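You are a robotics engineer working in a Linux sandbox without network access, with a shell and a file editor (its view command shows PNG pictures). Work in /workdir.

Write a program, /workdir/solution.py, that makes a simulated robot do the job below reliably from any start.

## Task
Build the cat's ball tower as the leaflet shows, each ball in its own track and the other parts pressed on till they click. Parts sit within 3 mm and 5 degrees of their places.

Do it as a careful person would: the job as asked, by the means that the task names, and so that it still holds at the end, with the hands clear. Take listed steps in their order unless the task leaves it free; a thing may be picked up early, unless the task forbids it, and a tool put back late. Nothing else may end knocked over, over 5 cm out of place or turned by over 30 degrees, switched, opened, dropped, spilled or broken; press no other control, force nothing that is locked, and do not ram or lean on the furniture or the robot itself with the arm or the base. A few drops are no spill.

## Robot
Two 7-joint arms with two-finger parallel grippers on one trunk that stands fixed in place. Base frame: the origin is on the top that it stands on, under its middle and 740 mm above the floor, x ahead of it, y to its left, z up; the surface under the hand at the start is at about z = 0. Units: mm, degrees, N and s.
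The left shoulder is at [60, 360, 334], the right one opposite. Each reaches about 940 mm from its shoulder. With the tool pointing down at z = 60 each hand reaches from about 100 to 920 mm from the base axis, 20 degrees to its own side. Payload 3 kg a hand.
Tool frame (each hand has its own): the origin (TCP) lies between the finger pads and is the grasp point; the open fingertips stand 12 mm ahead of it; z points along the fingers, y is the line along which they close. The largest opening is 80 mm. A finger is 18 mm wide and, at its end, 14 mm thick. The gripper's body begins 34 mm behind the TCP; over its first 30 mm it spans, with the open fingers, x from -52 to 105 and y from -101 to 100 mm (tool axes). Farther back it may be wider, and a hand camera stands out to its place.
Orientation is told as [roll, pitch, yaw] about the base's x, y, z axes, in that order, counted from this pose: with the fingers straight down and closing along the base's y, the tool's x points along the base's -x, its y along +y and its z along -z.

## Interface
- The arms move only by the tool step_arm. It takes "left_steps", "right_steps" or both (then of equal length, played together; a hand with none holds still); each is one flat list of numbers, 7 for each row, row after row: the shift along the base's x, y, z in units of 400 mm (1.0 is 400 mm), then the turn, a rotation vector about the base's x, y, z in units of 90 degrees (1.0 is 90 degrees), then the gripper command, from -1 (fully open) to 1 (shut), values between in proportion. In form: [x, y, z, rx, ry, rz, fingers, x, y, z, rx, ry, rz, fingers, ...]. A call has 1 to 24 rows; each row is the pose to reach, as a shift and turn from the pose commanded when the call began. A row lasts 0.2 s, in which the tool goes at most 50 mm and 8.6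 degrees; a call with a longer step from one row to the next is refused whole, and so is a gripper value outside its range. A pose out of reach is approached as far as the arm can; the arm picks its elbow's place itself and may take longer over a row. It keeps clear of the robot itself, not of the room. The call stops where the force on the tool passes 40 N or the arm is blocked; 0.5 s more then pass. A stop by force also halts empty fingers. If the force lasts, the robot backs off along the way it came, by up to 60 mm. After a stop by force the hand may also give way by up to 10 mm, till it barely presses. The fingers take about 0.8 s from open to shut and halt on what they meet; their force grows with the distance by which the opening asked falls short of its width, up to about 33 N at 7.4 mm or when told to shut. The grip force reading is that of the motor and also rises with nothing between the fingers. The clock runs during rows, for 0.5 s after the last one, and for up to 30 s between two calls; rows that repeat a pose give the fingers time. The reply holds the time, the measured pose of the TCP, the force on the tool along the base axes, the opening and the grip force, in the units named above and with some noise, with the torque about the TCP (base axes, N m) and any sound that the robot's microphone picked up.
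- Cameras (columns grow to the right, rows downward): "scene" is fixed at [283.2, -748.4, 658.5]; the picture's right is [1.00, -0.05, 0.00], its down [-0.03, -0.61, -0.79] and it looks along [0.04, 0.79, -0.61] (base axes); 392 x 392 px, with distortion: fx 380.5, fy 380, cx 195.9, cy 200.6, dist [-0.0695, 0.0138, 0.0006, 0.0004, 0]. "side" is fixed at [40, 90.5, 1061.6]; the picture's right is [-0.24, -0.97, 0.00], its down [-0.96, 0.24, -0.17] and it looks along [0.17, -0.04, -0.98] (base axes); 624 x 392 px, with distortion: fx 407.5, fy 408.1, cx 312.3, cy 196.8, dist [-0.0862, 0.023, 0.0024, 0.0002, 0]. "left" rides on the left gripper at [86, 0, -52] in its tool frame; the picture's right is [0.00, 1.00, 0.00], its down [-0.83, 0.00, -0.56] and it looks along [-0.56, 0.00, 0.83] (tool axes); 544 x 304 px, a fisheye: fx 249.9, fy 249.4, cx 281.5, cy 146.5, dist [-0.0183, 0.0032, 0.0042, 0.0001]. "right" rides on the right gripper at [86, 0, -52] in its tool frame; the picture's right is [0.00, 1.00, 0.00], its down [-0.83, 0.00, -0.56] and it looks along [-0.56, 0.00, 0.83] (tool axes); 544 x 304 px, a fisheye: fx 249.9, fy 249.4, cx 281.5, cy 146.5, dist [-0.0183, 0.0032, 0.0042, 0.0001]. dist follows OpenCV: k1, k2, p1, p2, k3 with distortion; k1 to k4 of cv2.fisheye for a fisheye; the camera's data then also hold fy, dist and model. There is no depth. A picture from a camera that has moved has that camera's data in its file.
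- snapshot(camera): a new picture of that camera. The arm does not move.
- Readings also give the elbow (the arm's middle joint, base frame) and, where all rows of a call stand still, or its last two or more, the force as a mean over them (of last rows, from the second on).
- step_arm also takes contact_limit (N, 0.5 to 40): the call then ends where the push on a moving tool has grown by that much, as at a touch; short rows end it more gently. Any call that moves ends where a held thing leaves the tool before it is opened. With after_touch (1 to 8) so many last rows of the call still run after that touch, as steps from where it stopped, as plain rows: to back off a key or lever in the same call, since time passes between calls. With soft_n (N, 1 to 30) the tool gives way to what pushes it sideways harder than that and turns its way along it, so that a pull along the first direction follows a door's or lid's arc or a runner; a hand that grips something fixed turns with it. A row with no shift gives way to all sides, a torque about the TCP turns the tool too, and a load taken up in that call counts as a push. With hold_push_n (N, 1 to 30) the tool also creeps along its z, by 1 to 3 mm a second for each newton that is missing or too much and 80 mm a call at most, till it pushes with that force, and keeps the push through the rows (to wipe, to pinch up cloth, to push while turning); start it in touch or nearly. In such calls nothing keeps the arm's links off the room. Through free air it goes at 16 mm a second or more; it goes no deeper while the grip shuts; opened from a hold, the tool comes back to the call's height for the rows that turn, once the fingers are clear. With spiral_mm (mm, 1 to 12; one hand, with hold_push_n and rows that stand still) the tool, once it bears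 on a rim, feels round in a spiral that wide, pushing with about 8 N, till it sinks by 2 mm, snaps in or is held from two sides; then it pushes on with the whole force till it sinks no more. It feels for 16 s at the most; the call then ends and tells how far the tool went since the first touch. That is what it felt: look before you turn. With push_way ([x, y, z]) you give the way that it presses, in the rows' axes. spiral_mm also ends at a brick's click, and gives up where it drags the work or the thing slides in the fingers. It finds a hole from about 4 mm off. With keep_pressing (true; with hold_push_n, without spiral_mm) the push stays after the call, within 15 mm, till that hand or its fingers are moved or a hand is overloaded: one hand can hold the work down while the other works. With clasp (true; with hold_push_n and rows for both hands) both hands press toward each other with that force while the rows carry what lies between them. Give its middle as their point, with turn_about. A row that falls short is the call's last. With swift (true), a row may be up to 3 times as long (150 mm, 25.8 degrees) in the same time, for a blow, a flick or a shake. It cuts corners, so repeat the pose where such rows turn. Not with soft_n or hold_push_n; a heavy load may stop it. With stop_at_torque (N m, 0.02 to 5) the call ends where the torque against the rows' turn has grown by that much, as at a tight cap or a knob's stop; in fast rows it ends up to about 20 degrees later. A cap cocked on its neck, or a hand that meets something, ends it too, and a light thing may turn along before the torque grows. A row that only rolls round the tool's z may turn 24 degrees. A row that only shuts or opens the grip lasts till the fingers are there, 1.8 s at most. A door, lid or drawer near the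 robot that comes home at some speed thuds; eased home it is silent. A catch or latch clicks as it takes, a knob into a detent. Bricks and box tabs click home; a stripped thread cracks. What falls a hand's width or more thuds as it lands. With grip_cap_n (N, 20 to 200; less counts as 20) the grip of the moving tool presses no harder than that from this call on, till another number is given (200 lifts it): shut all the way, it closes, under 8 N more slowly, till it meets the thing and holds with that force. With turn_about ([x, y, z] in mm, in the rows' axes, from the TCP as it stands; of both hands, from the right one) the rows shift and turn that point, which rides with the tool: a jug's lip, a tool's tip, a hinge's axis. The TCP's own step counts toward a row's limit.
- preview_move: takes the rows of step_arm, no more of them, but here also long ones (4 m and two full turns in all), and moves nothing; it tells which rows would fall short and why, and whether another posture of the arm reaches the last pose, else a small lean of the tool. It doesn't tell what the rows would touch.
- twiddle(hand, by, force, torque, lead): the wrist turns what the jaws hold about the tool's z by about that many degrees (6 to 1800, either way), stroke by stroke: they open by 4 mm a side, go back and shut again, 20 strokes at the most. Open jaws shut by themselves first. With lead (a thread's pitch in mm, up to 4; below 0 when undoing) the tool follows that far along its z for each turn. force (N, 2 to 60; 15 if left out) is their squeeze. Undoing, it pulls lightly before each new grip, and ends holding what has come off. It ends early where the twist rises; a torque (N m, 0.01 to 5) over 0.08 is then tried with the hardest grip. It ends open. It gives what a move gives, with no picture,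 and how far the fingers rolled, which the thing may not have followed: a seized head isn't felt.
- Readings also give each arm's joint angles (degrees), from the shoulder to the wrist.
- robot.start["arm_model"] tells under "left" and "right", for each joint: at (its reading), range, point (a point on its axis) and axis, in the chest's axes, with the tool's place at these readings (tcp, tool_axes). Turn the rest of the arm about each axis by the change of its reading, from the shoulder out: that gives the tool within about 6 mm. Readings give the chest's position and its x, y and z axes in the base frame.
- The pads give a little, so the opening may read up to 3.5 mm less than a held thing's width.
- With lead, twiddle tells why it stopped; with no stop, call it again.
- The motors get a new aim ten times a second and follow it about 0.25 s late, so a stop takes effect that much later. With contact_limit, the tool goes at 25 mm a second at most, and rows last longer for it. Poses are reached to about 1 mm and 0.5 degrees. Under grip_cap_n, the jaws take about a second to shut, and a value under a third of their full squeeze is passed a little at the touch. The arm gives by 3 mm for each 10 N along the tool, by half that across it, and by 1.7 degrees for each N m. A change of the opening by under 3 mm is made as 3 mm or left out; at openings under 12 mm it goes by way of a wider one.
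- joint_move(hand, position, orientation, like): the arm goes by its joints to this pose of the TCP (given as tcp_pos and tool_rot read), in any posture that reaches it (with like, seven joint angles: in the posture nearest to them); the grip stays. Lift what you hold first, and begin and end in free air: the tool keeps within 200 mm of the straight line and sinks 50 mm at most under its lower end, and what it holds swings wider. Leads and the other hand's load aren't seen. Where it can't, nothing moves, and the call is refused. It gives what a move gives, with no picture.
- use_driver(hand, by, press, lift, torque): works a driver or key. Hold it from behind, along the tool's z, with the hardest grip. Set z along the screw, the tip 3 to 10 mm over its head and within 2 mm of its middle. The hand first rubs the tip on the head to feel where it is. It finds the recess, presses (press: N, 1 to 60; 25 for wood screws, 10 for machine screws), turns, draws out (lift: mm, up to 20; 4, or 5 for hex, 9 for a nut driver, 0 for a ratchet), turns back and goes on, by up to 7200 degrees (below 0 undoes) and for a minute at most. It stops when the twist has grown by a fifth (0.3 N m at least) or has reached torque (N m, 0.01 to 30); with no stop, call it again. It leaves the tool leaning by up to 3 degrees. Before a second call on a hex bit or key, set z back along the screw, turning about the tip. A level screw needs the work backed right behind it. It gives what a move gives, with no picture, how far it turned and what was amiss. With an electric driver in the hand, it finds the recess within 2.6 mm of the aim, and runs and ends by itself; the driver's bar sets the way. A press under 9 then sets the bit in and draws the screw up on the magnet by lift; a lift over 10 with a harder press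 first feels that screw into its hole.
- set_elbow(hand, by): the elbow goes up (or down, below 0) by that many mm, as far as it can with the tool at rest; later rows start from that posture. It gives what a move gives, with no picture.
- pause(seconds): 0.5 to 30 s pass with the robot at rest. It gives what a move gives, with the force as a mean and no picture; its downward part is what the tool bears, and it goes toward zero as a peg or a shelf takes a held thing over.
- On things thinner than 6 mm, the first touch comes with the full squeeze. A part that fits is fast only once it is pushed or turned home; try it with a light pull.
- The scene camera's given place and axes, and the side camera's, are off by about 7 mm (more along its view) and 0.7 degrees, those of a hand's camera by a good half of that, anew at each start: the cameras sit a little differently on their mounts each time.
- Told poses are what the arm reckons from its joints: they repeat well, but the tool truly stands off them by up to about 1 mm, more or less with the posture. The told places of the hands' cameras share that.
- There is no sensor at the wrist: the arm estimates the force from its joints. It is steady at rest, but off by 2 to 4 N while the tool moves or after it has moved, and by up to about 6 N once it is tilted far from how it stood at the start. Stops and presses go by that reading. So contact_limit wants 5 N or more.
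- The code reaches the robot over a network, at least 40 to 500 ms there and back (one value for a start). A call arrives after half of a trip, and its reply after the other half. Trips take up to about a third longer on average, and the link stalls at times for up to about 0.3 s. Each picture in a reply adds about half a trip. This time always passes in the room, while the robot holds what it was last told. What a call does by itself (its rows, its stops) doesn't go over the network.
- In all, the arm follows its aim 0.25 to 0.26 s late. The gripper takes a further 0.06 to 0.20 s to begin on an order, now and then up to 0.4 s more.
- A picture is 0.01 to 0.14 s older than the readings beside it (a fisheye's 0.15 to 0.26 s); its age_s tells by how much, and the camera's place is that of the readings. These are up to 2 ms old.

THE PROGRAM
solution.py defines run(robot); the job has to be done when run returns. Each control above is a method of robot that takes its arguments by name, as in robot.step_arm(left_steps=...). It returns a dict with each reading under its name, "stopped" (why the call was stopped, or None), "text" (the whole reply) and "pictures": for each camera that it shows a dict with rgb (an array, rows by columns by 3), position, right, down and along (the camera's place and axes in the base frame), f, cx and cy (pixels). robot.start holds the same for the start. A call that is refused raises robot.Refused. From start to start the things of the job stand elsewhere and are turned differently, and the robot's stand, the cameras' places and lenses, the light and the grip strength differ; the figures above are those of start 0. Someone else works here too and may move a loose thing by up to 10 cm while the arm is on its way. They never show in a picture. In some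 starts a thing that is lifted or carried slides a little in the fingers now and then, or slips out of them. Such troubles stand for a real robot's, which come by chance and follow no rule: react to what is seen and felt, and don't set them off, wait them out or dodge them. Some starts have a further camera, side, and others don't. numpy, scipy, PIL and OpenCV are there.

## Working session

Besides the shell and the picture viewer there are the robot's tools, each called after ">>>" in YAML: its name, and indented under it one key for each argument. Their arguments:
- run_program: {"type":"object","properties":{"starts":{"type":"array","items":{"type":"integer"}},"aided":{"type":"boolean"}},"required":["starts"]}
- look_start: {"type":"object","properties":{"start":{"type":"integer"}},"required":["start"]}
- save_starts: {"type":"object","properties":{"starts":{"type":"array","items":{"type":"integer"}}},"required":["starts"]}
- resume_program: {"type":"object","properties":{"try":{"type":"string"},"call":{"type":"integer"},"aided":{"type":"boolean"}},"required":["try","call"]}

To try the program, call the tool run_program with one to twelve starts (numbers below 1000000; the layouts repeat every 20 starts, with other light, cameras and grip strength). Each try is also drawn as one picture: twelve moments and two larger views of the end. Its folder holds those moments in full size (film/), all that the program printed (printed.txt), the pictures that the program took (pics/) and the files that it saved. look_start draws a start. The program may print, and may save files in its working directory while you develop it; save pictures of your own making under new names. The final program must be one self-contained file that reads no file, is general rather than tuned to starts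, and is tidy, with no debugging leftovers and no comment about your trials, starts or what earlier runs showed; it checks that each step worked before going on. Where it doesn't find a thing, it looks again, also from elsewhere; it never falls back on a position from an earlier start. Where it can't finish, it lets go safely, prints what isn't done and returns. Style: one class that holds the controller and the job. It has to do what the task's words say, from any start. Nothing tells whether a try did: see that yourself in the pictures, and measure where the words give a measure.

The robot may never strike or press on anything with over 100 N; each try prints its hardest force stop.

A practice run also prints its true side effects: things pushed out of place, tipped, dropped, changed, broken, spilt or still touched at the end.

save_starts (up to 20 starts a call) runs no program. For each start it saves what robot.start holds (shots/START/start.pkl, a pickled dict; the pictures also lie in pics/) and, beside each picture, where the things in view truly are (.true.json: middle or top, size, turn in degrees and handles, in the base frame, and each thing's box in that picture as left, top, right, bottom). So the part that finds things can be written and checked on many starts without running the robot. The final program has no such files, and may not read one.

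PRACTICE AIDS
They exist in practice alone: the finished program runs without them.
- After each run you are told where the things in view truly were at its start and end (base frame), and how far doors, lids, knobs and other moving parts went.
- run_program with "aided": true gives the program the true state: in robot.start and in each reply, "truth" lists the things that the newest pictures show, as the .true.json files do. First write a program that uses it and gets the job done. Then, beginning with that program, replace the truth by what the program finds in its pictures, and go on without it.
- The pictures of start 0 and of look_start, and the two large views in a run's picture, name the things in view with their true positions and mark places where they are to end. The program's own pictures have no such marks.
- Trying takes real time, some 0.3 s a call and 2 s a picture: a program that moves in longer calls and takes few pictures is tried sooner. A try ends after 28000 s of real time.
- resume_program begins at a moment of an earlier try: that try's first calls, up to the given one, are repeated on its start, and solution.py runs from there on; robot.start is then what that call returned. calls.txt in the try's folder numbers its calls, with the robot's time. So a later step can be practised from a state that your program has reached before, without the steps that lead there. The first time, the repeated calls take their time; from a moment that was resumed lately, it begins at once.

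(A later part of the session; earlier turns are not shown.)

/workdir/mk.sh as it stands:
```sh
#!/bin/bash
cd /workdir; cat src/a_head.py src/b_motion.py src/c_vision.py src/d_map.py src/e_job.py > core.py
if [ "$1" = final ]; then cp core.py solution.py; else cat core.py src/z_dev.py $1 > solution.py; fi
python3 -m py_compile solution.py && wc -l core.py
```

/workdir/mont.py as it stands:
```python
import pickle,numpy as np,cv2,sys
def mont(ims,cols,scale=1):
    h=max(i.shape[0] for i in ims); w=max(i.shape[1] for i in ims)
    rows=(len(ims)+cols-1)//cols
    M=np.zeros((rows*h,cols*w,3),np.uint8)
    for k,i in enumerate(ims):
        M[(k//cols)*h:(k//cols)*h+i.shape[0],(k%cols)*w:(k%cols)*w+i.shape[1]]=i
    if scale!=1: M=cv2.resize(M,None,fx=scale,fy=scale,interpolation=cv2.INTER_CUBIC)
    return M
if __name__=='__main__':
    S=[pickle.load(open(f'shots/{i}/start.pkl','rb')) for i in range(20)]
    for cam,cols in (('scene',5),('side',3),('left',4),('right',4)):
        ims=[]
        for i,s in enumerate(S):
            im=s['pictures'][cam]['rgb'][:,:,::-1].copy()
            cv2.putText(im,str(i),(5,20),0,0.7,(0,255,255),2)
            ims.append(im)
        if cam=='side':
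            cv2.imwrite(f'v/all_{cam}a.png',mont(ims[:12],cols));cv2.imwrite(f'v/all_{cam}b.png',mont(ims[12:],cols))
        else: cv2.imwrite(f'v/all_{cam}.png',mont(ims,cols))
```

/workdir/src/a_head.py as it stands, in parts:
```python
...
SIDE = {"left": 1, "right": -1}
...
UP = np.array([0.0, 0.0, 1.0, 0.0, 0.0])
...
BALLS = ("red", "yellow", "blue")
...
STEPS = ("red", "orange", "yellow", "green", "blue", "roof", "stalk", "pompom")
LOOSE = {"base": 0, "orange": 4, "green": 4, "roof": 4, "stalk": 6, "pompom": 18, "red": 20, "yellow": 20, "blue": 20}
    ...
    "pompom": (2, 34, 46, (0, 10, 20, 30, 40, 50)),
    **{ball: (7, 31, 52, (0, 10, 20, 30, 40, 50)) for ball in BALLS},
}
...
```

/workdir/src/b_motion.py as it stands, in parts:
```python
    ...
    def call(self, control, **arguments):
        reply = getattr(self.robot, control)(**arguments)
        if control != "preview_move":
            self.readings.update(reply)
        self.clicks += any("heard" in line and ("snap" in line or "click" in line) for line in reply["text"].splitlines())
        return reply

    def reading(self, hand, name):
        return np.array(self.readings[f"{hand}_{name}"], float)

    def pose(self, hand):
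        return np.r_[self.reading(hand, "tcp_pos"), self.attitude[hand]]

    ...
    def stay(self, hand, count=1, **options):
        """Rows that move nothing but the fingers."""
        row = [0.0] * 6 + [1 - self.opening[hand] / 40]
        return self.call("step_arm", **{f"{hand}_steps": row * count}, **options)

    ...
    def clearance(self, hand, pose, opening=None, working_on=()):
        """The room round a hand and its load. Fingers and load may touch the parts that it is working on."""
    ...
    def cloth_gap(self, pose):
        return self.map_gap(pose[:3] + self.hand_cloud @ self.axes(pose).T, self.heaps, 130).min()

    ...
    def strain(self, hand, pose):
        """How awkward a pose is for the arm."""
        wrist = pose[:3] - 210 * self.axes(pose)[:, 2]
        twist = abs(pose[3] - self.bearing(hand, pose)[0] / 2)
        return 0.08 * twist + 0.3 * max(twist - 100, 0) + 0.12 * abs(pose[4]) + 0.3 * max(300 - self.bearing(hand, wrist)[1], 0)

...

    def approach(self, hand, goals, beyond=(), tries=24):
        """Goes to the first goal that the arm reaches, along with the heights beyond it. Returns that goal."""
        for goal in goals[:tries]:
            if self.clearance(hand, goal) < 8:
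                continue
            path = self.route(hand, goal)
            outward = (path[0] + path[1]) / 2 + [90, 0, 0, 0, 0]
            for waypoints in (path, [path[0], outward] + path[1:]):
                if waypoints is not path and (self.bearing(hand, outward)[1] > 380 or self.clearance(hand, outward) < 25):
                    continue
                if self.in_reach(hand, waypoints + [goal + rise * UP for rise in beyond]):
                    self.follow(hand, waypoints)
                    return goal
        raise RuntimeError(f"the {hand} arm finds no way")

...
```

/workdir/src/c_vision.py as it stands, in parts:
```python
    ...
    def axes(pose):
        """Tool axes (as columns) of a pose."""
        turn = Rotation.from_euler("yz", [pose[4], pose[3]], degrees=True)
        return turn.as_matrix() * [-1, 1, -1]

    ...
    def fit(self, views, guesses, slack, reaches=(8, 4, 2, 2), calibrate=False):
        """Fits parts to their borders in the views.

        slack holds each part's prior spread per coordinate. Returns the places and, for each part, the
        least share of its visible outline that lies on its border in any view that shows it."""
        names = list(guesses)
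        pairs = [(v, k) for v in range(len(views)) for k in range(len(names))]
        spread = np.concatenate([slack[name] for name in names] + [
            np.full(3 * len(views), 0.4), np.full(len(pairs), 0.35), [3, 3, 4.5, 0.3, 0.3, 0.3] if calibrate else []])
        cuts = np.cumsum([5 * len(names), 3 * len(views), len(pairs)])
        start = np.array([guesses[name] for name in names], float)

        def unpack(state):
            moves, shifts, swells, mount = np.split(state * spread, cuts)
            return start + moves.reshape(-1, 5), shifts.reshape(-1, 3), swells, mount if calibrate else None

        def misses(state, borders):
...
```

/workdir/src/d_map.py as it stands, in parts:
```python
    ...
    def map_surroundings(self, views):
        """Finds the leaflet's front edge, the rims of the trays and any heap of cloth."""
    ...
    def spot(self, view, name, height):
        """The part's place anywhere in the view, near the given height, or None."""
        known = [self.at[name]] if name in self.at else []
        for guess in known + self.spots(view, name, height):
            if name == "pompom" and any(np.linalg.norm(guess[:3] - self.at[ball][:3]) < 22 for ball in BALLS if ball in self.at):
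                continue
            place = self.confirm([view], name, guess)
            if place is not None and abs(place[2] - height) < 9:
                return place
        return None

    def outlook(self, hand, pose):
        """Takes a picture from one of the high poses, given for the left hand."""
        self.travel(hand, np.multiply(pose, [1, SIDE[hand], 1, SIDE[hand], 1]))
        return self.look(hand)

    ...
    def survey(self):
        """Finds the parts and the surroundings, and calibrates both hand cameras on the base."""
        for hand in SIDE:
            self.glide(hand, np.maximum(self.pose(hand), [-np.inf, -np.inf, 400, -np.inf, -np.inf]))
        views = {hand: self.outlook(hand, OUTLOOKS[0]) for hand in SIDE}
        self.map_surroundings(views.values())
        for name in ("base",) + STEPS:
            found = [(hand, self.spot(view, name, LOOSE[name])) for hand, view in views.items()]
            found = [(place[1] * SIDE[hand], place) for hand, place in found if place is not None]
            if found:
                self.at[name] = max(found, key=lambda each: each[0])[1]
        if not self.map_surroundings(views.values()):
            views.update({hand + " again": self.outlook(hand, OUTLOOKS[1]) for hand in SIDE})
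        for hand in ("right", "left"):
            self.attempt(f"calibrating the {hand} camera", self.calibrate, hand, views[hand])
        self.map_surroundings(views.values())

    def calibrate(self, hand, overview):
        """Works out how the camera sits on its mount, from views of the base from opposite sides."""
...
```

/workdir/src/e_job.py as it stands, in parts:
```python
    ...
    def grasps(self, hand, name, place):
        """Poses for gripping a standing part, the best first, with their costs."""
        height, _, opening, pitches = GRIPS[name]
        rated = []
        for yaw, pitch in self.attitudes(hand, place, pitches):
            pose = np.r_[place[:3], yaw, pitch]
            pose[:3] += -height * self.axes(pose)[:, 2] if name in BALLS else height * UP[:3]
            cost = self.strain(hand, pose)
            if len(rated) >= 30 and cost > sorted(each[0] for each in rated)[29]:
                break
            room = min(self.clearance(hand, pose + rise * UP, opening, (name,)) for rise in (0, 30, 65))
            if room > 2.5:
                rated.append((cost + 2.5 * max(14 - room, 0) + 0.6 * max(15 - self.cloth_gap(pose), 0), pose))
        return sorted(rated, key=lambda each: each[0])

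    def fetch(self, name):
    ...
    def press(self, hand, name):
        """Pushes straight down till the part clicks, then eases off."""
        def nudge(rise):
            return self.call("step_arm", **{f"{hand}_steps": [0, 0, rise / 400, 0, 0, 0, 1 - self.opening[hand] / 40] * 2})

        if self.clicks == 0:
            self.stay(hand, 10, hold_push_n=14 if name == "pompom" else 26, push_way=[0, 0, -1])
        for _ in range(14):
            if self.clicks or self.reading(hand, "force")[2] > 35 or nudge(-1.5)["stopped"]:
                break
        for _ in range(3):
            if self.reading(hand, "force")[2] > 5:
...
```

```bash
cd /workdir && python3 - <<'EOF'
import re
def sub(path, old, new):
    s=open(path).read(); assert s.count(old)==1,(path,old,s.count(old)); open(path,'w').write(s.replace(old,new))
sub('src/a_head.py','''**{ball: (7, 31, 52, (0, 10, 20, 30, 40, 50)) for ball in BALLS}''','''**{ball: (7, 31, 52, (0, 10, 20, 30, 40, 45, 50)) for ball in BALLS}''')
sub('src/e_job.py','''            pose = np.r_[place[:3], yaw, pitch]
            pose[:3] += -height * self.axes(pose)[:, 2] if name in BALLS else height * UP[:3]
            cost = self.strain(hand, pose)
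            if len(rated) >= 30 and cost > sorted(each[0] for each in rated)[29]:
                break
            room = min(self.clearance(hand, pose + rise * UP, opening, (name,)) for rise in (0, 30, 65))
            if room > 2.5:
                rated.append((cost + 2.5 * max(14 - room, 0) + 0.6 * max(15 - self.cloth_gap(pose), 0), pose))
''','''            pose = np.r_[place[:3], yaw, pitch]
            offset = self.axes(pose) @ [4.5 * (pitch > 40), 0, -height] if name in BALLS else height * UP[:3]
            pose[:3] += offset
            cost = self.strain(hand, pose)
            if len(rated) >= 30 and cost > sorted(each[0] for each in rated)[29]:
                break
            room = min(self.clearance(hand, pose + rise * UP, opening, (name,)) for rise in (0, 30, 65))
            if room > 2:
                rated.append((cost + 2.5 * max(14 - room, 0) + 0.6 * max(15 - self.cloth_gap(pose), 0), pose))
''')
sub('src/e_job.py','''        def nudge(rise):
            return self.call("step_arm", **{f"{hand}_steps": [0, 0, rise / 400, 0, 0, 0, 1 - self.opening[hand] / 40] * 2})

        if self.clicks == 0:
            self.stay(hand, 10, hold_push_n=14 if name == "pompom" else 26, push_way=[0, 0, -1])
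        for _ in range(14):
            if self.clicks or self.reading(hand, "force")[2] > 35 or nudge(-1.5)["stopped"]:
                break
''','''        def nudge(rise):
            rows = [[0, 0, share * rise / 400, 0, 0, 0, 1 - self.opening[hand] / 40] for share in (0.5, 1, 1)]
            return self.call("step_arm", **{f"{hand}_steps": sum(rows, [])})

        for _ in range(14):
            force = self.reading(hand, "force")[2]
            if self.clicks or force > 34 or nudge(-3 if force < 6 else -1.5)["stopped"]:
                break
''')
sub('src/b_motion.py','tries=24','tries=36')
sub('src/c_vision.py','[3, 3, 4.5, 0.3, 0.3, 0.3]','[3.5, 3.5, 6, 0.35, 0.35, 0.35]')
sub('src/d_map.py','''            if place is not None and abs(place[2] - height) < 9:''','''            if place is not None and abs(place[2] - height) < (9 if self.mount[view["hand"]].any() else 25):''')
sub('src/d_map.py','''        self.map_surroundings(views.values())
        for name in ("base",) + STEPS:
            found = [(hand, self.spot(view, name, LOOSE[name])) for hand, view in views.items()]
            found = [(place[1] * SIDE[hand], place) for hand, place in found if place is not None]
            if found:
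                self.at[name] = max(found, key=lambda each: each[0])[1]
        if not''','''        self.map_surroundings(views.values())
        self.spot_all(views.values(), ("base",) + STEPS)
        if not''')
sub('src/d_map.py','''views[hand])
        self.map_surroundings(views.values())
''','''views[hand])
        self.spot_all(views.values(), STEPS)
        self.map_surroundings(views.values())
''')
sub('src/d_map.py','''    def outlook(self''','''    def spot_all(self, views, names):
        """Notes the places of loose parts, each as the hand on its side sees it."""
        for name in names:
            found = [(view["hand"], self.spot(view, name, LOOSE[name])) for view in views]
            found = [(place[1] * SIDE[hand], place) for hand, place in found if place is not None]
            if found:
                self.at[name] = max(found, key=lambda each: each[0])[1]

    def outlook(self''')
EOF
./mk.sh
cat > lg.sh <<'EOF'
#!/bin/bash
# brief log of a run: lg.sh 023 [starts]
r=$1; shift
for d in ${@:-$(ls -d runs/${r}_start* | sed 's/.*start//' | sort -n)}; do echo "#### $d"; grep -v "fit \|^ *$\|\] hold \|\] touch \|\] pressed 1\|heard: snap'\]$\|^mount\|^== " runs/${r}_start$d/printed.txt | cut -c1-${W:-200} | awk '/preview_move/{n++; if(n>2)next} !/preview_move/{n=0} {print}' | head -${N:-25}; done
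EOF
chmod +x lg.sh
```

```text
1079 core.py
```

>>> run_program:
  starts: [0,3,6,8,9,10,11,12]
  aided: true

```text
start 0: the program ran to its end; ended at 507 s after 295 calls; force stops 1, the hardest at 40 N; side effects: none; picture: runs/023_start0/film.png
truly, at the start (base frame, mm): cat tower base middle [239.0, 24.0, 34.0], turned 101.0 degrees; track ball middle [193.0, 322.0, 22.0], turned -90.0 degrees; track ball middle [193.0, 247.0, 22.0], turned -90.0 degrees; track ball middle [193.0, 397.0, 22.0], turned -90.0 degrees; middle ball track middle [348.0, 332.0, 32.0], turned -90.0 degrees; upper ball track middle [377.0, -297.0, 32.0], turned -88.0 degrees; tower roof middle [226.0, -213.0, 22.0], turned -88.0 degrees; spring stalk middle [215.0, -347.0, 58.0], turned -88.0 degrees; felt pompom middle [409.0, -52.0, 17.0], turned 160.0 degrees; cat tower leaflet middle [586.0, 60.0, 133.0], turned -91.0 degrees; first cat tower tray middle [298.0, 312.0, 6.0], turned -90.0 degrees; blue t-shirt middle [299.0, 556.0, 39.0], its own corners (two of the hem, then the upper outer ends) [[303.0, 478.0, 7.0], [272.0, 561.0, 2.0], [398.0, 575.0, 1.0], [227.0, 499.0, 3.0]], the middle of its top edge [374.0, 616.0, 7.0], 15% lying open; second cat tower tray middle [308.0, -259.0, 9.0], turned -88.0 degrees
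truly, at the end (base frame, mm): cat tower base middle [238.0, 26.0, 34.0], turned 101.0 degrees; track ball middle [183.0, 80.0, 33.0], turned -102.0 degrees; track ball middle [183.0, 58.0, 77.0], turned -120.0 degrees; track ball middle [192.0, 53.0, 121.0], turned -131.0 degrees; middle ball track middle [238.0, 26.0, 84.0], turned -120.0 degrees; upper ball track middle [238.0, 26.0, 128.0], turned -58.0 degrees; tower roof middle [238.0, 26.0, 162.0], turned -74.0 degrees; spring stalk middle [238.0, 26.0, 220.0], turned -58.0 degrees; felt pompom middle [238.0, 26.0, 277.0], turned 70.0 degrees; blue t-shirt middle [299.0, 556.0, 39.0], its own corners (two of the hem, then the upper outer ends) [[303.0, 478.0, 7.0], [272.0, 561.0, 2.0], [398.0, 575.0, 1.0], [227.0, 499.0, 3.0]], the middle of its top edge [374.0, 616.0, 7.0], 15% lying open; first cat tower tray middle [298.0, 311.0, 6.0], turned -90.0 degrees; second cat tower tray middle [308.0, -259.0, 9.0], turned -88.0 degrees

start 3: the program ran to its end; ended at 437 s after 303 calls; force stops 0; side effects: none; picture: runs/023_start3/film.png
truly, at the start (base frame, mm): cat tower base middle [353.0, -83.0, 34.0], turned 91.0 degrees; track ball middle [235.0, 211.0, 22.0], turned -85.0 degrees; track ball middle [242.0, 136.0, 22.0], turned -85.0 degrees; track ball middle [229.0, 286.0, 22.0], turned -85.0 degrees; middle ball track middle [389.0, 234.0, 32.0], turned -85.0 degrees; upper ball track middle [422.0, -445.0, 32.0], turned -84.0 degrees; tower roof middle [265.0, -373.0, 22.0], turned -84.0 degrees; spring stalk middle [264.0, -507.0, 58.0], turned -84.0 degrees; felt pompom middle [479.0, -304.0, 21.0], turned -104.0 degrees; cat tower leaflet middle [638.0, -49.0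, 133.0], turned -90.0 degrees; second cat tower tray middle [350.0, -413.0, 9.0], turned -84.0 degrees; first cat tower tray middle [341.0, 210.0, 6.0], turned -85.0 degrees
truly, at the end (base frame, mm): cat tower base middle [353.0, -82.0, 34.0], turned 91.0 degrees; track ball middle [283.0, -42.0, 33.0], turned -87.0 degrees; track ball middle [296.0, -49.0, 77.0], turned -85.0 degrees; track ball middle [306.0, -55.0, 121.0], turned -77.0 degrees; middle ball track middle [353.0, -82.0, 84.0], turned -101.0 degrees; upper ball track middle [353.0, -82.0, 128.0], turned -69.0 degrees; tower roof middle [353.0, -82.0, 162.0], turned -69.0 degrees; spring stalk middle [353.0, -82.0, 220.0], turned -57.0 degrees; felt pompom middle [355.0, -91.0, 282.0], turned 2.0 degrees; blue t-shirt middle [349.0, 456.0, 39.0], its own corners (two of the hem, then the upper outer ends) [[353.0, 378.0, 7.0], [322.0, 461.0, 2.0], [448.0, 475.0, 1.0], [277.0, 399.0, 3.0]], the middle of its top edge [424.0, 516.0, 7.0], 15% lying open; second cat tower tray middle [346.0, -414.0, 9.0], turned -84.0 degrees; first cat tower tray middle [341.0, 211.0, 6.0], turned -85.0 degrees

start 6: the program ran to its end; ended at 484 s after 322 calls; force stops 0; side effects: none; picture: runs/023_start6/film.png
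truly, at the start (base frame, mm): cat tower base middle [268.0, -45.0, 34.0], turned 160.0 degrees; track ball middle [245.0, 278.0, 22.0], turned -95.0 degrees; track ball middle [238.0, 203.0, 22.0], turned -95.0 degrees; track ball middle [252.0, 353.0, 22.0], turned -95.0 degrees; middle ball track middle [400.0, 274.0, 32.0], turned -95.0 degrees; upper ball track middle [418.0, -375.0, 32.0], turned -90.0 degrees; tower roof middle [270.0, -287.0, 22.0], turned -90.0 degrees; spring stalk middle [255.0, -420.0, 58.0], turned -90.0 degrees; felt pompom middle [421.0, -233.0, 21.0], turned -81.0 degrees; cat tower leaflet middle [635.0, -40.0, 133.0], turned -90.0 degrees; second cat tower tray middle [350.0, -335.0, 9.0], turned -90.0 degrees; first cat tower tray middle [349.0, 258.0, 6.0], turned -95.0 degrees
truly, at the end (base frame, mm): cat tower base middle [268.0, -45.0, 34.0], turned 160.0 degrees; track ball middle [199.0, -6.0, 33.0], turned -69.0 degrees; track ball middle [212.0, -13.0, 77.0], turned -111.0 degrees; track ball middle [222.0, -19.0, 121.0], turned -88.0 degrees; middle ball track middle [268.0, -45.0, 84.0], turned -126.0 degrees; upper ball track middle [268.0, -45.0, 128.0], turned -60.0 degrees; tower roof middle [268.0, -45.0, 162.0], turned -75.0 degrees; spring stalk middle [268.0, -45.0, 220.0], turned -45.0 degrees; felt pompom middle [268.0, -45.0, 277.0], turned -128.0 degrees; blue t-shirt middle [349.0, 505.0, 39.0], its own corners (two of the hem, then the upper outer ends) [[353.0, 428.0, 7.0], [322.0, 511.0, 2.0], [449.0, 525.0, 1.0], [277.0, 449.0, 3.0]], the middle of its top edge [424.0, 566.0, 7.0], 15% lying open; second cat tower tray middle [349.0, -335.0, 9.0], turned -90.0 degrees; first cat tower tray middle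 [349.0, 258.0, 6.0], turned -95.0 degrees

start 8: the program ran to its end; ended at 489 s after 315 calls; force stops 0; side effects: none; picture: runs/023_start8/film.png
truly, at the start (base frame, mm): cat tower base middle [393.0, 11.0, 34.0], turned 93.0 degrees; track ball middle [293.0, 320.0, 22.0], turned -97.0 degrees; track ball middle [284.0, 245.0, 22.0], turned -97.0 degrees; track ball middle [301.0, 394.0, 22.0], turned -97.0 degrees; middle ball track middle [448.0, 312.0, 32.0], turned -97.0 degrees; upper ball track middle [460.0, -321.0, 32.0], turned -94.0 degrees; tower roof middle [319.0, -222.0, 22.0], turned -94.0 degrees; spring stalk middle [294.0, -354.0, 58.0], turned -94.0 degrees; felt pompom middle [432.0, -200.0, 21.0], turned 43.0 degrees; cat tower leaflet middle [686.0, 0.0, 133.0], turned -90.0 degrees; second cat tower tray middle [395.0, -276.0, 9.0], turned -94.0 degrees; first cat tower tray middle [396.0, 298.0, 6.0], turned -97.0 degrees; blue t-shirt middle [399.0, 555.0, 39.0], its own corners (two of the hem, then the upper outer ends) [[403.0, 478.0, 7.0], [372.0, 561.0, 2.0], [499.0, 575.0, 1.0], [327.0, 499.0, 3.0]], the middle of its top edge [474.0, 616.0, 7.0], 15% lying open
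truly, at the end (base frame, mm): cat tower base middle [394.0, 11.0, 34.0], turned 93.0 degrees; track ball middle [325.0, 52.0, 33.0], turned -83.0 degrees; track ball middle [338.0, 44.0, 77.0], turned -113.0 degrees; track ball middle [349.0, 38.0, 121.0], turned -86.0 degrees; middle ball track middle [394.0, 11.0, 84.0], turned -127.0 degrees; upper ball track middle [394.0, 11.0, 128.0], turned -64.0 degrees; tower roof middle [394.0, 11.0, 162.0], turned -78.0 degrees; spring stalk middle [394.0, 11.0, 220.0], turned -65.0 degrees; felt pompom middle [394.0, 11.0, 277.0], turned 58.0 degrees; blue t-shirt middle [399.0, 555.0, 39.0], its own corners (two of the hem, then the upper outer ends) [[403.0, 478.0, 7.0], [372.0, 561.0, 2.0], [499.0, 575.0, 1.0], [327.0, 499.0, 3.0]], the middle of its top edge [474.0, 616.0, 7.0], 15% lying open; first cat tower tray middle [395.0, 297.0, 6.0], turned -97.0 degrees; second cat tower tray middle [395.0, -276.0, 9.0], turned -94.0 degrees

start 9: the program ran to its end; ended at 457 s after 254 calls; force stops 0; side effects: none; picture: runs/023_start9/film.png
truly, at the start (base frame, mm): cat tower base middle [326.0, 21.0, 34.0], turned 89.0 degrees; track ball middle [289.0, 305.0, 22.0], turned -87.0 degrees; track ball middle [293.0, 230.0, 22.0], turned -87.0 degrees; track ball middle [285.0, 380.0, 22.0], turned -87.0 degrees; middle ball track middle [443.0, 323.0, 32.0], turned -87.0 degrees; upper ball track middle [440.0, -361.0, 32.0], turned -85.0 degrees; tower roof middle [285.0, -286.0, 22.0], turned -85.0 degrees; spring stalk middle [282.0, -420.0, 58.0], turned -85.0 degrees; felt pompom middle [488.0, -87.0, 17.0], turned 102.0 degrees; cat tower leaflet middle [665.0, -86.0,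 133.0], turned -87.0 degrees; first cat tower tray middle [394.0, 301.0, 6.0], turned -87.0 degrees; second cat tower tray middle [369.0, -327.0, 9.0], turned -85.0 degrees
truly, at the end (base frame, mm): cat tower base middle [326.0, 21.0, 34.0], turned 89.0 degrees; track ball middle [258.0, 62.0, 33.0], turned -88.0 degrees; track ball middle [270.0, 55.0, 77.0], turned -101.0 degrees; track ball middle [281.0, 49.0, 121.0], turned -91.0 degrees; middle ball track middle [326.0, 21.0, 84.0], turned -117.0 degrees; upper ball track middle [326.0, 21.0, 128.0], turned -55.0 degrees; tower roof middle [326.0, 21.0, 162.0], turned -71.0 degrees; spring stalk middle [326.0, 21.0, 220.0], turned -40.0 degrees; felt pompom middle [326.0, 21.0, 277.0], turned 117.0 degrees; blue t-shirt middle [399.0, 556.0, 39.0], its own corners (two of the hem, then the upper outer ends) [[403.0, 478.0, 7.0], [372.0, 561.0, 2.0], [498.0, 575.0, 1.0], [327.0, 499.0, 3.0]], the middle of its top edge [474.0, 616.0, 7.0], 15% lying open; second cat tower tray middle [369.0, -327.0, 9.0], turned -85.0 degrees; first cat tower tray middle [395.0, 301.0, 6.0], turned -87.0 degrees

start 10: the program ran to its end; ended at 503 s after 254 calls; force stops 0; side effects: none; picture: runs/023_start10/film.png
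truly, at the start (base frame, mm): cat tower base middle [324.0, -37.0, 34.0], turned 12.0 degrees; track ball middle [237.0, 280.0, 22.0], turned -89.0 degrees; track ball middle [237.0, 205.0, 22.0], turned -89.0 degrees; track ball middle [236.0, 355.0, 22.0], turned -89.0 degrees; middle ball track middle [391.0, 292.0, 32.0], turned -89.0 degrees; upper ball track middle [422.0, -365.0, 32.0], turned -85.0 degrees; tower roof middle [267.0, -290.0, 22.0], turned -85.0 degrees; spring stalk middle [263.0, -424.0, 58.0], turned -85.0 degrees; felt pompom middle [425.0, -220.0, 21.0], turned 126.0 degrees; cat tower leaflet middle [635.0, -40.0, 133.0], turned -90.0 degrees; first cat tower tray middle [342.0, 271.0, 6.0], turned -89.0 degrees; second cat tower tray middle [351.0, -331.0, 9.0], turned -85.0 degrees; blue t-shirt middle [349.0, 505.0, 39.0], its own corners (two of the hem, then the upper outer ends) [[353.0, 428.0, 7.0], [322.0, 511.0, 2.0], [449.0, 525.0, 1.0], [277.0, 449.0, 3.0]], the middle of its top edge [424.0, 566.0, 7.0], 15% lying open
truly, at the end (base frame, mm): cat tower base middle [324.0, -37.0, 34.0], turned 12.0 degrees; track ball middle [254.0, 2.0, 33.0], turned -79.0 degrees; track ball middle [267.0, -5.0, 77.0], turned -105.0 degrees; track ball middle [277.0, -11.0, 121.0], turned -85.0 degrees; middle ball track middle [324.0, -37.0, 84.0], turned -119.0 degrees; upper ball track middle [324.0, -37.0, 128.0], turned -55.0 degrees; tower roof middle [324.0, -37.0, 162.0], turned -71.0 degrees; spring stalk middle [324.0, -37.0, 220.0], turned -40.0 degrees; felt pompom middle [324.0, -37.0, 277.0], turned 66.0 degrees; blue t-shirt middle [349.0, 505.0, 39.0], its own corners (two of the hem, then the upper outer ends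) [[353.0, 428.0, 7.0], [322.0, 511.0, 2.0], [449.0, 525.0, 1.0], [277.0, 449.0, 3.0]], the middle of its top edge [424.0, 566.0, 7.0], 15% lying open; second cat tower tray middle [351.0, -331.0, 9.0], turned -85.0 degrees; first cat tower tray middle [342.0, 271.0, 6.0], turned -89.0 degrees

start 11: the program ran to its end; ended at 394 s after 256 calls; force stops 0; side effects: none; picture: runs/023_start11/film.png
truly, at the start (base frame, mm): cat tower base middle [345.0, 14.0, 34.0], turned 91.0 degrees; track ball middle [228.0, 304.0, 22.0], turned -86.0 degrees; track ball middle [234.0, 229.0, 22.0], turned -86.0 degrees; track ball middle [223.0, 379.0, 22.0], turned -86.0 degrees; middle ball track middle [382.0, 325.0, 32.0], turned -86.0 degrees; upper ball track middle [408.0, -332.0, 32.0], turned -92.0 degrees; tower roof middle [262.0, -239.0, 22.0], turned -92.0 degrees; spring stalk middle [243.0, -372.0, 58.0], turned -92.0 degrees; felt pompom middle [379.0, -209.0, 21.0], turned -73.0 degrees; cat tower leaflet middle [635.0, -73.0, 133.0], turned -91.0 degrees; first cat tower tray middle [334.0, 302.0, 6.0], turned -86.0 degrees; blue t-shirt middle [349.0, 555.0, 39.0], its own corners (two of the hem, then the upper outer ends) [[353.0, 478.0, 7.0], [322.0, 561.0, 2.0], [449.0, 575.0, 1.0], [277.0, 499.0, 3.0]], the middle of its top edge [424.0, 616.0, 7.0], 15% lying open; second cat tower tray middle [341.0, -290.0, 9.0], turned -92.0 degrees
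truly, at the end (base frame, mm): cat tower base middle [345.0, 14.0, 34.0], turned 91.0 degrees; track ball middle [276.0, 54.0, 33.0], turned -75.0 degrees; track ball middle [289.0, 46.0, 77.0], turned -104.0 degrees; track ball middle [300.0, 40.0, 121.0], turned -94.0 degrees; middle ball track middle [345.0, 14.0, 84.0], turned -116.0 degrees; upper ball track middle [345.0, 14.0, 128.0], turned -62.0 degrees; tower roof middle [345.0, 14.0, 162.0], turned -77.0 degrees; spring stalk middle [345.0, 14.0, 220.0], turned -62.0 degrees; felt pompom middle [345.0, 14.0, 277.0], turned -58.0 degrees; blue t-shirt middle [349.0, 555.0, 39.0], its own corners (two of the hem, then the upper outer ends) [[353.0, 478.0, 7.0], [322.0, 561.0, 2.0], [449.0, 575.0, 1.0], [277.0, 499.0, 3.0]], the middle of its top edge [424.0, 616.0, 7.0], 15% lying open; first cat tower tray middle [334.0, 302.0, 6.0], turned -86.0 degrees; second cat tower tray middle [341.0, -290.0, 9.0], turned -92.0 degrees

start 12: the program ran to its end; ended at 842 s after 504 calls; force stops 0; side effects: none; picture: runs/023_start12/film.png
truly, at the start (base frame, mm): cat tower base middle [252.0, -35.0, 34.0], turned -165.0 degrees; track ball middle [206.0, 272.0, 22.0], turned -91.0 degrees; track ball middle [204.0, 197.0, 22.0], turned -91.0 degrees; track ball middle [207.0, 347.0, 22.0], turned -91.0 degrees; middle ball track middle [361.0, 279.0, 32.0], turned -91.0 degrees; upper ball track middle [366.0, -363.0, 32.0], turned -90.0 degrees; tower roof middle [218.0, -274.0, 22.0], turned -90.0 degrees; spring stalk middle [203.0, -407.0, 58.0], turned -90.0 degrees; felt pompom middle [363.0, -228.0, 21.0], turned 117.0 degrees; cat tower leaflet middle [595.0,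 -60.0, 133.0], turned -90.0 degrees; second cat tower tray middle [298.0, -322.0, 9.0], turned -90.0 degrees; first cat tower tray middle [311.0, 260.0, 6.0], turned -91.0 degrees
truly, at the end (base frame, mm): cat tower base middle [251.0, -36.0, 34.0], turned -164.0 degrees; track ball middle [182.0, 4.0, 33.0], turned -78.0 degrees; track ball middle [194.0, -4.0, 77.0], turned -94.0 degrees; track ball middle [205.0, -10.0, 121.0], turned -86.0 degrees; middle ball track middle [251.0, -36.0, 84.0], turned -105.0 degrees; upper ball track middle [251.0, -36.0, 128.0], turned -60.0 degrees; tower roof middle [251.0, -36.0, 162.0], turned -76.0 degrees; spring stalk middle [251.0, -36.0, 220.0], turned -45.0 degrees; felt pompom middle [251.0, -36.0, 279.0], turned 83.0 degrees; blue t-shirt middle [299.0, 505.0, 39.0], its own corners (two of the hem, then the upper outer ends) [[303.0, 428.0, 7.0], [272.0, 511.0, 2.0], [399.0, 525.0, 1.0], [227.0, 449.0, 3.0]], the middle of its top edge [374.0, 566.0, 7.0], 15% lying open; second cat tower tray middle [298.0, -322.0, 9.0], turned -90.0 degrees; first cat tower tray middle [311.0, 260.0, 6.0], turned -91.0 degrees
```

```bash
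cd /workdir && ./lg.sh 023
```

```text
#### 0
   [45] t=92.5 step_arm ['stopped in row 3 (left hand): the force on the tool passed its limit at 40 N (the readings are from after the stop); the commanded pose is now the mea']
adding the green part: the hand met something beside the green part
adding the green part: the hand met something beside the green part
adding the green part: the hand met something beside the green part
   [269] t=461.6 step_arm ['stopped in row 1 (right hand): the held thing left the tool; the commanded pose is now the measured one']
The tower is built.
#### 3
  [259] pressed 0 [353.3 -83.3 311.4  15.    0. ] [ 2.  -2.1  1. ] 0.0
  [281] pressed 0 [355.3 -91.  311.3  15.    0. ] [ 0.7 -2.3  0.9] 0.0
  [300] pressed 0 [355.  -91.8 311.2  15.    0. ] [ 0.6 -1.9  0.5] 0.0
The tower is built.
No click was heard from the pompom part.
#### 6
   [117] t=179.8 step_arm ['stopped in row 4 (right hand): the held thing left the tool; the commanded pose is now the measured one']
adding the green part: the green part slipped out of the fingers
adding the pompom part: the hand met something beside the pompom part
adding the pompom part: the hand met something beside the pompom part
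adding the pompom part: the hand met something beside the pompom part
adding the pompom part: the hand met something beside the pompom part
adding the pompom part: the hand met something beside the pompom part
   [295] t=442.5 step_arm ['stopped in row 4 (right hand): the held thing left the tool; the commanded pose is now the measured one']
The tower is built.
#### 8
   [180] t=283.9 step_arm ['stopped in row 5 (right hand): the held thing left the tool; the commanded pose is now the measured one']
adding the roof part: the roof part slipped out of the fingers
   [193] t=300.9 step_arm ['stopped in row 4 (right hand): the held thing left the tool; the commanded pose is now the measured one']
adding the roof part: the roof part slipped out of the fingers
   [214] t=330.9 step_arm ['the right tool went since the first touch: [-1.0, -0.6, -7.6]', 'stopped in row 2 (right hand): it sank and bears again, or is held from two sides; the commanded pose is no
adding the pompom part: the pompom isn't in the hand
adding the pompom part: the pompom part has moved
The tower is built.
#### 9
   [231] t=413.5 step_arm ['stopped in row 1 (right hand): the held thing left the tool; the commanded pose is now the measured one']
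The tower is built.
#### 10
The tower is built.
#### 11
The tower is built.
#### 12
   [36] t=75.4 preview_move ["left hand would fall short: row 6 (row 6: the arm would meet the robot's body; short by 10.0 mm and 1.0 degrees; another posture of the arm reaches th"]
adding the green part: the hand met something beside the green part
adding the pompom part: the hand met something beside the pompom part
adding the pompom part: the pompom isn't in the hand
adding the pompom part: the pompom part is nowhere to be seen
adding the pompom part: the pompom part is nowhere to be seen
adding the pompom part: the pompom part is nowhere to be seen
adding the pompom part: the pompom part is nowhere to be seen
adding the pompom part: the pompom part is nowhere to be seen
adding the pompom part: the pompom part is nowhere to be seen
gave up adding the pompom part
Not on the tower: pompom
```

```bash
cd /workdir && echo "### 0"; sed -n '/add red/,/add orange/p' runs/023_start0/printed.txt | cut -c1-180 | tail -12; grep -n "" runs/023_start0/calls.txt | sed -n '41,48p' | cut -c1-260; sed -n '/add green/,/add blue/p' runs/023_start0/printed.txt | cut -c1-180 | head -40; echo "### 3";  sed -n '/add pompom/,$p' runs/023_start3/printed.txt | cut -c1-180 | head -30
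```

```text
### 0
== [24] t=44.6 add red
    [30] fit red l1 [193.68 321.35  20.23   0.     0.  ] 1.00 err [ 0.68 -0.65 -1.77] tilt 0
    [32] fit red l2 [193.64 321.15  20.71   0.     0.  ] 1.00 err [ 0.64 -0.85 -1.29] tilt 0
  [36] hold red off [-4.72 -0.    7.29] axis [ 0.71  0.   -0.7 ] w 30.4 pose [195.1 320.   29.2 -45.   45. ]
    [42] fit red l1 [182.49  81.31 118.51  -0.    -0.  ] 0.96 err [ 0.49 -0.69  0.51] tilt 45
  [42] hold red off [-3.81 -0.42  6.89] axis [ 0. -0. -1.] w 30.4 pose [180.1  84.3 125.4 -45.    0. ]
    [42] fit base l1 [240.15  23.84  -0.21   0.09  -0.03] 0.98 err [ 1.15 -0.16 -0.21] tilt 0
   [45] t=92.5 step_arm ['stopped in row 3 (left hand): the force on the tool passed its limit at 40 N (the readings are from after the stop); the commanded pose is now the mea']
    [50] fit red l1 [182.73  80.06  35.59   0.    -0.  ] 0.94 err [-1.27  1.06  2.59] tilt 38
== [50] t=99.8 add orange
41:41 86.0 s step_arm
42:42 86.2 s snapshot
43:43 89.0 s step_arm
44:44 91.2 s step_arm
45:45 92.5 s step_arm
46:46 93.8 s step_arm
47:47 96.3 s step_arm
48:48 98.3 s step_arm
== [104] t=188.9 add green
    [109] fit orange r1 [238.37  25.34  55.74   0.03  -0.01] 0.86 err [-0.63  0.34 -0.26] tilt 0
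    [113] fit green r1 [ 377.48 -296.62    1.43   -0.01   -0.  ] 0.84 err [ 0.48  0.38 -2.57] tilt 0
    [115] fit green r2 [ 376.9  -296.96    2.58    0.     -0.03] 0.79 err [-0.1   0.04 -1.42] tilt 0
adding the green part: the hand met something beside the green part
== [119] t=216.4 add green
    [123] fit green r1 [ 377.45 -296.67    1.81    0.     -0.04] 0.77 err [ 0.45  0.33 -2.19] tilt 0
    [125] fit green r2 [ 377.01 -296.94    2.59    0.01   -0.08] 0.75 err [ 0.01  0.06 -1.41] tilt 0
adding the green part: the hand met something beside the green part
== [129] t=233.1 add green
    [133] fit green r1 [ 377.52 -296.7     1.7     0.01   -0.09] 0.79 err [ 0.52  0.3  -2.3 ] tilt 0
    [135] fit green r2 [ 376.93 -296.9     2.69    0.02   -0.12] 0.74 err [-0.07  0.1  -1.31] tilt 0
adding the green part: the hand met something beside the green part
== [139] t=249.9 add green
    [143] fit green r1 [ 377.55 -296.5     1.64    0.01   -0.13] 0.78 err [ 0.55  0.5  -2.36] tilt 0
    [145] fit green r2 [ 376.9  -296.9     2.88    0.04   -0.16] 0.76 err [-0.1   0.1  -1.12] tilt 0
  [149] hold green off [-0.24  0.   32.62] axis [ 0. -0. -1.] w 43.5 pose [ 376.6 -296.9   35.5    0.     0. ]
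    [154] fit green r1 [237.57  25.49 135.06   0.15   0.35] 0.80 err [-0.43 -0.51  0.06] tilt 0
  [154] hold green off [ 0.38  0.2  31.84] axis [ 0. -0. -1.] w 44.2 pose [238.2   25.5  166.9   30.     0.06]
    [155] fit orange l1 [239.06  26.52  55.93   0.01   0.01] 0.76 err [ 0.06  1.52 -0.07] tilt 0
  [159] touch [238.85  24.77 101.06   0.12   0.21] [239.4   24.8  132.9   30.     0.08] [-1.9 -0.5  2.4]
   [163] t=286.3 step_arm ['heard: snap']
  [164] pressed 1 [239.3   24.6  131.5   30.     0.08] [-1.6 -1.1 -4.4] 44.2
    [169] fit green r1 [238.87  25.56  99.76   0.02   0.  ] 0.96 err [-0.13  0.56 -0.24] tilt 0
== [169] t=295.5 add blue
### 3
== [219] t=322.6 add pompom
    [223] fit pompom r1 [ 478.7  -303.76   18.48    0.      0.  ] 1.00 err [-0.3   0.24 -1.52] tilt 0
    [225] fit pompom r2 [ 478.63 -303.89   18.87   -0.     -0.  ] 1.00 err [-0.37  0.11 -1.13] tilt 0
  [229] hold pompom off [-0.84 -0.    1.81] axis [ 0.64  0.   -0.77] w 34.2 pose [ 479.3 -304.4   20.8  -90.    40. ]
    [234] fit pompom r1 [352.97 -83.61 319.16  -0.35  -0.2 ] 0.94 err [-0.03 -0.61  1.16] tilt 17
    [234] fit pompom r1 [353.53 -83.53 316.94  -0.35  -0.2 ] 0.96 err [ 0.53 -0.53 -1.06] tilt 17
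  [234] hold pompom off [-4.37  0.04  4.9 ] axis [ 0.64  0.   -0.77] w 33.6 pose [353.3 -83.6 323.5  15.   39.7]
    [234] fit roof r1 [353.18 -83.09 143.98  -0.    -0.  ] 1.00 err [ 0.18 -0.09 -0.02] tilt 0
    [234] fit stalk r1 [354.24 -83.24 168.01   0.     0.  ] 1.00 err [ 1.24 -0.24 -0.49] tilt 0
  [246] touch None [353.7 -83.6 311.5  15.    0. ] [ 1.2 -1.7  1.9]
  [259] pressed 0 [353.3 -83.3 311.4  15.    0. ] [ 2.  -2.1  1. ] 0.0
    [263] fit pompom r1 [355.07 -91.47 280.69  -0.35  -0.2 ] 0.94 err [ 0.07 -0.47 -0.31] tilt 34
  [268] touch None [355.4 -91.4 311.3  15.    0. ] [ 0.  -2.1  1.9]
  [281] pressed 0 [355.3 -91.  311.3  15.    0. ] [ 0.7 -2.3  0.9] 0.0
  [287] touch None [355.3 -91.7 311.2  15.    0. ] [ 0.8 -3.4  1.1]
  [300] pressed 0 [355.  -91.8 311.2  15.    0. ] [ 0.6 -1.9  0.5] 0.0
The tower is built.
No click was heard from the pompom part.
                                                                                                                                                                                    
```

```bash
cd /workdir && for s in 6 8 12; do echo "### $s";  sed -n '/add pompom/,$p' runs/023_start$s/printed.txt | cut -c1-180 | head -32; done
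```

```text
### 6
== [233] t=348.7 add pompom
    [238] fit pompom r1 [ 421.47 -232.92   19.63    0.     -0.  ] 1.00 err [ 0.47  0.08 -0.37] tilt 0
    [240] fit pompom r2 [ 421.51 -233.22   20.58   -0.     -0.  ] 0.97 err [ 0.51 -0.22  0.58] tilt 0
adding the pompom part: the hand met something beside the pompom part
== [244] t=367.1 add pompom
    [248] fit pompom r1 [ 421.52 -233.26   20.7    -0.     -0.  ] 1.00 err [ 0.52 -0.26  0.7 ] tilt 0
    [250] fit pompom r2 [ 421.57 -233.06   20.3    -0.     -0.  ] 0.97 err [ 0.57 -0.06  0.3 ] tilt 0
adding the pompom part: the hand met something beside the pompom part
== [254] t=382.1 add pompom
    [258] fit pompom r1 [ 421.59 -233.48   20.65   -0.     -0.  ] 0.99 err [ 0.59 -0.48  0.65] tilt 0
    [260] fit pompom r2 [ 421.61 -233.42   20.64   -0.     -0.  ] 0.97 err [ 0.61 -0.42  0.64] tilt 0
adding the pompom part: the hand met something beside the pompom part
== [264] t=397.5 add pompom
    [268] fit pompom r1 [ 421.39 -233.53   20.81   -0.     -0.  ] 1.00 err [ 0.39 -0.53  0.81] tilt 0
    [270] fit pompom r2 [ 421.47 -233.32   20.71   -0.     -0.  ] 0.97 err [ 0.47 -0.32  0.71] tilt 0
adding the pompom part: the hand met something beside the pompom part
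== [274] t=413.4 add pompom
    [278] fit pompom r1 [ 421.48 -233.5    20.99   -0.     -0.  ] 1.00 err [ 0.48 -0.5   0.99] tilt 0
    [280] fit pompom r2 [ 421.56 -233.23   20.61   -0.     -0.  ] 0.97 err [ 0.56 -0.23  0.61] tilt 0
adding the pompom part: the hand met something beside the pompom part
== [284] t=428.7 add pompom
    [288] fit pompom r1 [ 421.52 -233.59   20.9    -0.     -0.  ] 0.98 err [ 0.52 -0.59  0.9 ] tilt 0
    [290] fit pompom r2 [ 421.65 -233.39   20.68    0.     -0.  ] 0.98 err [ 0.65 -0.39  0.68] tilt 0
  [294] hold pompom off [0.8  0.   4.62] axis [ 0. -0. -1.] w 34.2 pose [ 423.7 -233.1   25.3   75.     0. ]
   [295] t=442.5 step_arm ['stopped in row 4 (right hand): the held thing left the tool; the commanded pose is now the measured one']
    [300] fit pompom r1 [270.62 -46.01 321.13   0.43   0.25] 0.85 err [ 1.62 -0.01  0.13] tilt 2
    [300] fit pompom r1 [271.4  -45.59 320.49   0.43   0.25] 0.84 err [ 2.4   0.41 -0.51] tilt 2
  [300] hold pompom off [-1.96 -0.25  6.  ] axis [-0. -0. -1.] w 33.8 pose [269.6 -46.4 326.5  30.    0. ]
    [300] fit roof r1 [268.35 -45.41 144.01   0.    -0.  ] 1.00 err [ 0.35 -0.41  0.01] tilt 0
    [300] fit stalk r1 [268.87 -45.17 167.93   0.01  -0.02] 1.00 err [ 0.87 -0.17 -0.57] tilt 0
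  [312] touch None [269.3 -44.2 307.8  30.    0. ] [ 0.2 -0.4  2.9]
   [315] t=474.1 step_arm ['heard: snap']
### 8
== [252] t=388.4 add pompom
    [257] fit pompom r1 [ 432.26 -200.06   19.32    0.      0.  ] 1.00 err [ 0.26 -0.06 -0.68] tilt 0
    [259] fit pompom r2 [ 431.69 -199.98   19.98    0.     -0.  ] 0.99 err [-0.31  0.02 -0.02] tilt 0
  [263] hold pompom off [0.25 0.   2.52] axis [ 0.01 -0.   -1.  ] w 32.2 pose [ 432.  -200.1   22.5   15.     0. ]
adding the pompom part: the pompom isn't in the hand
== [268] t=413.1 add pompom
    [276] fit pompom l1 [ 431.68 -198.36   17.25    0.      0.  ] 1.00 err [-0.32  1.64 -2.75] tilt 0
adding the pompom part: the pompom part has moved
== [276] t=425.1 add pompom
    [282] fit pompom r1 [ 431.92 -200.07   18.94    0.     -0.  ] 1.00 err [-0.08 -0.07 -1.06] tilt 0
    [284] fit pompom r2 [ 431.19 -200.06   20.07    0.     -0.  ] 0.98 err [-0.81 -0.06  0.07] tilt 0
  [288] hold pompom off [ 0.66 -0.    1.93] axis [ 0. -0. -1.] w 34.3 pose [ 431.7 -199.4   22.    15.     0. ]
    [293] fit pompom r1 [393.37  11.7  321.04   0.36  -0.02] 0.84 err [-0.63 -0.3   0.04] tilt 0
  [293] hold pompom off [0.86 0.38 1.86] axis [ 0. -0. -1.] w 34.3 pose [394.3  11.8 322.9  30.    0. ]
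    [293] fit roof r1 [393.76  11.18 144.03  -0.    -0.01] 1.00 err [-0.24  0.18  0.03] tilt 0
    [293] fit stalk r1 [393.51  11.49 167.87  -0.02  -0.06] 0.90 err [-0.49  0.49 -0.63] tilt 0
  [305] touch None [393.2  11.2 307.6  30.    0. ] [ 1.7 -1.   1.5]
   [308] t=478.1 step_arm ['heard: snap']
  [309] pressed 1 [393.2  11.8 306.4  30.    0. ] [ 2.6 -1.7  4.9] 0.0
    [313] fit pompom r1 [392.74  10.64 277.91   0.36  -0.03] 0.93 err [-1.26 -0.36  1.91] tilt 0
The tower is built.
                                                                                                                                                                                    
### 12
== [233] t=449.5 add pompom
    [238] fit pompom r1 [ 362.95 -226.77   19.48    0.     -0.  ] 1.00 err [-0.05  1.23 -0.52] tilt 0
    [240] fit pompom r2 [ 362.7  -226.95   20.15    0.     -0.  ] 1.00 err [-0.3   1.05  0.15] tilt 0
adding the pompom part: the hand met something beside the pompom part
== [244] t=473.1 add pompom
    [248] fit pompom r1 [ 362.57 -227.15   20.4     0.     -0.  ] 1.00 err [-0.43  0.85  0.4 ] tilt 0
    [250] fit pompom r2 [ 362.57 -227.06   20.39    0.     -0.  ] 1.00 err [-0.43  0.94  0.39] tilt 0
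  [254] hold pompom off [-0.37 -0.    1.61] axis [ 0.   -0.01 -1.  ] w 32.6 pose [ 362.6 -227.5   22.    60.     0. ]
    [259] fit pompom r1 [251.48 -35.1  320.7    0.38   0.34] 0.70 err [ 0.48  0.9  -0.3 ] tilt 0
    [259] fit pompom r1 [251.91 -34.81 320.32   0.38   0.34] 0.72 err [ 0.91  1.19 -0.68] tilt 0
adding the pompom part: the pompom isn't in the hand
== [259] t=499.6 add pompom
    [264] fit pompom r1 [242.69 -40.31 300.42   0.38   0.34] 0.95 err [-8.31 -4.31 22.42] tilt 0
adding the pompom part: the pompom part is nowhere to be seen
== [302] t=560.3 add pompom
adding the pompom part: the pompom part is nowhere to be seen
== [342] t=616.0 add pompom
adding the pompom part: the pompom part is nowhere to be seen
== [382] t=671.6 add pompom
adding the pompom part: the pompom part is nowhere to be seen
== [422] t=727.1 add pompom
adding the pompom part: the pompom part is nowhere to be seen
== [462] t=782.6 add pompom
adding the pompom part: the pompom part is nowhere to be seen
gave up adding the pompom part
Not on the tower: pompom
                                                                                                                                                                                    
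```

```bash
cd /workdir && cat pv.py | head -30; ls runs/023_start6/pics | tail -8; grep -n snapshot runs/023_start6/calls.txt | wc -l; sed -n '236,246p' runs/023_start6/calls.txt
```

```text
from mont import *
import glob,sys
# usage: pv.py run out idxs cols scale
run,out=sys.argv[1:3]
fs=sorted(glob.glob(f'runs/{run}*/pics/*.png'))
fs=[f for f in fs if '/000_' not in f]
sel=eval(sys.argv[3]) if len(sys.argv)>3 and sys.argv[3] else range(len(fs))
cols=int(sys.argv[4]) if len(sys.argv)>4 else 3
sc=float(sys.argv[5]) if len(sys.argv)>5 else 1
ims=[]
for i in sel:
    f=fs[i]; im=cv2.imread(f)
    if 'left' in f or 'right' in f: im=cv2.rotate(im,cv2.ROTATE_180)
    cv2.putText(im,f'{i} '+f.split('/')[-1][:-4],(5,15),0,0.45,(0,255,255),1); ims.append(im)
cv2.imwrite(f'v/{out}.png',mont(ims,cols,sc)); print(len(fs))
331_right.json
331_right.png
342_right.json
342_right.png
347_right.json
347_right.png
363_right.json
363_right.png
56
236 354.2 s step_arm
237 355.3 s step_arm
238 355.4 s snapshot
239 357.7 s step_arm
240 357.8 s snapshot
241 359.1 s step_arm
242 361.5 s step_arm
243 363.1 s step_arm
244 367.1 s step_arm
245 369.3 s step_arm
246 369.4 s preview_move
```

```bash
cd /workdir && cat > pc.py <<'EOF'
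# pictures by snapshot call number: pc.py RUNDIR out "calls" cols scale [crop]
from mont import *
import glob,sys
run,out=sys.argv[1:3]; calls=eval(sys.argv[3]); cols=int(sys.argv[4]); sc=float(sys.argv[5])
def pics(run):
    snaps=[int(l.split()[0]) for l in open(f'runs/{run}/calls.txt') if 'snapshot' in l]
    fs=[f for f in sorted(glob.glob(f'runs/{run}/pics/*.png'),key=lambda f:int(f.split('/')[-1].split('_')[0])) if '/000_' not in f]
    assert len(snaps)==len(fs),(len(snaps),len(fs))
    return dict(zip(snaps,fs))
ims=[]
for c in calls:
    r,c=c if isinstance(c,tuple) else (run,c)
    P=pics(r); c=min(P,key=lambda k:abs(k-c)); f=P[c]; im=cv2.imread(f)
    if 'left' in f or 'right' in f: im=cv2.rotate(im,cv2.ROTATE_180)
    if len(sys.argv)>6:
        a,b,cc,d=eval(sys.argv[6]); im=im[b:d,a:cc].copy()
    cv2.putText(im,f'{r[-3:]} {c} '+f.split('_')[-1][0],(5,15),0,0.45,(0,255,255),1); ims.append(im)
cv2.imwrite(f'v/{out}.png',mont(ims,cols,sc))
EOF
python3 pc.py 023_start6 a "[238,240,('023_start8',268),('023_start12',259),('023_start3',225),('023_start3',234)]" 2 1
```

```text
(no output)
```

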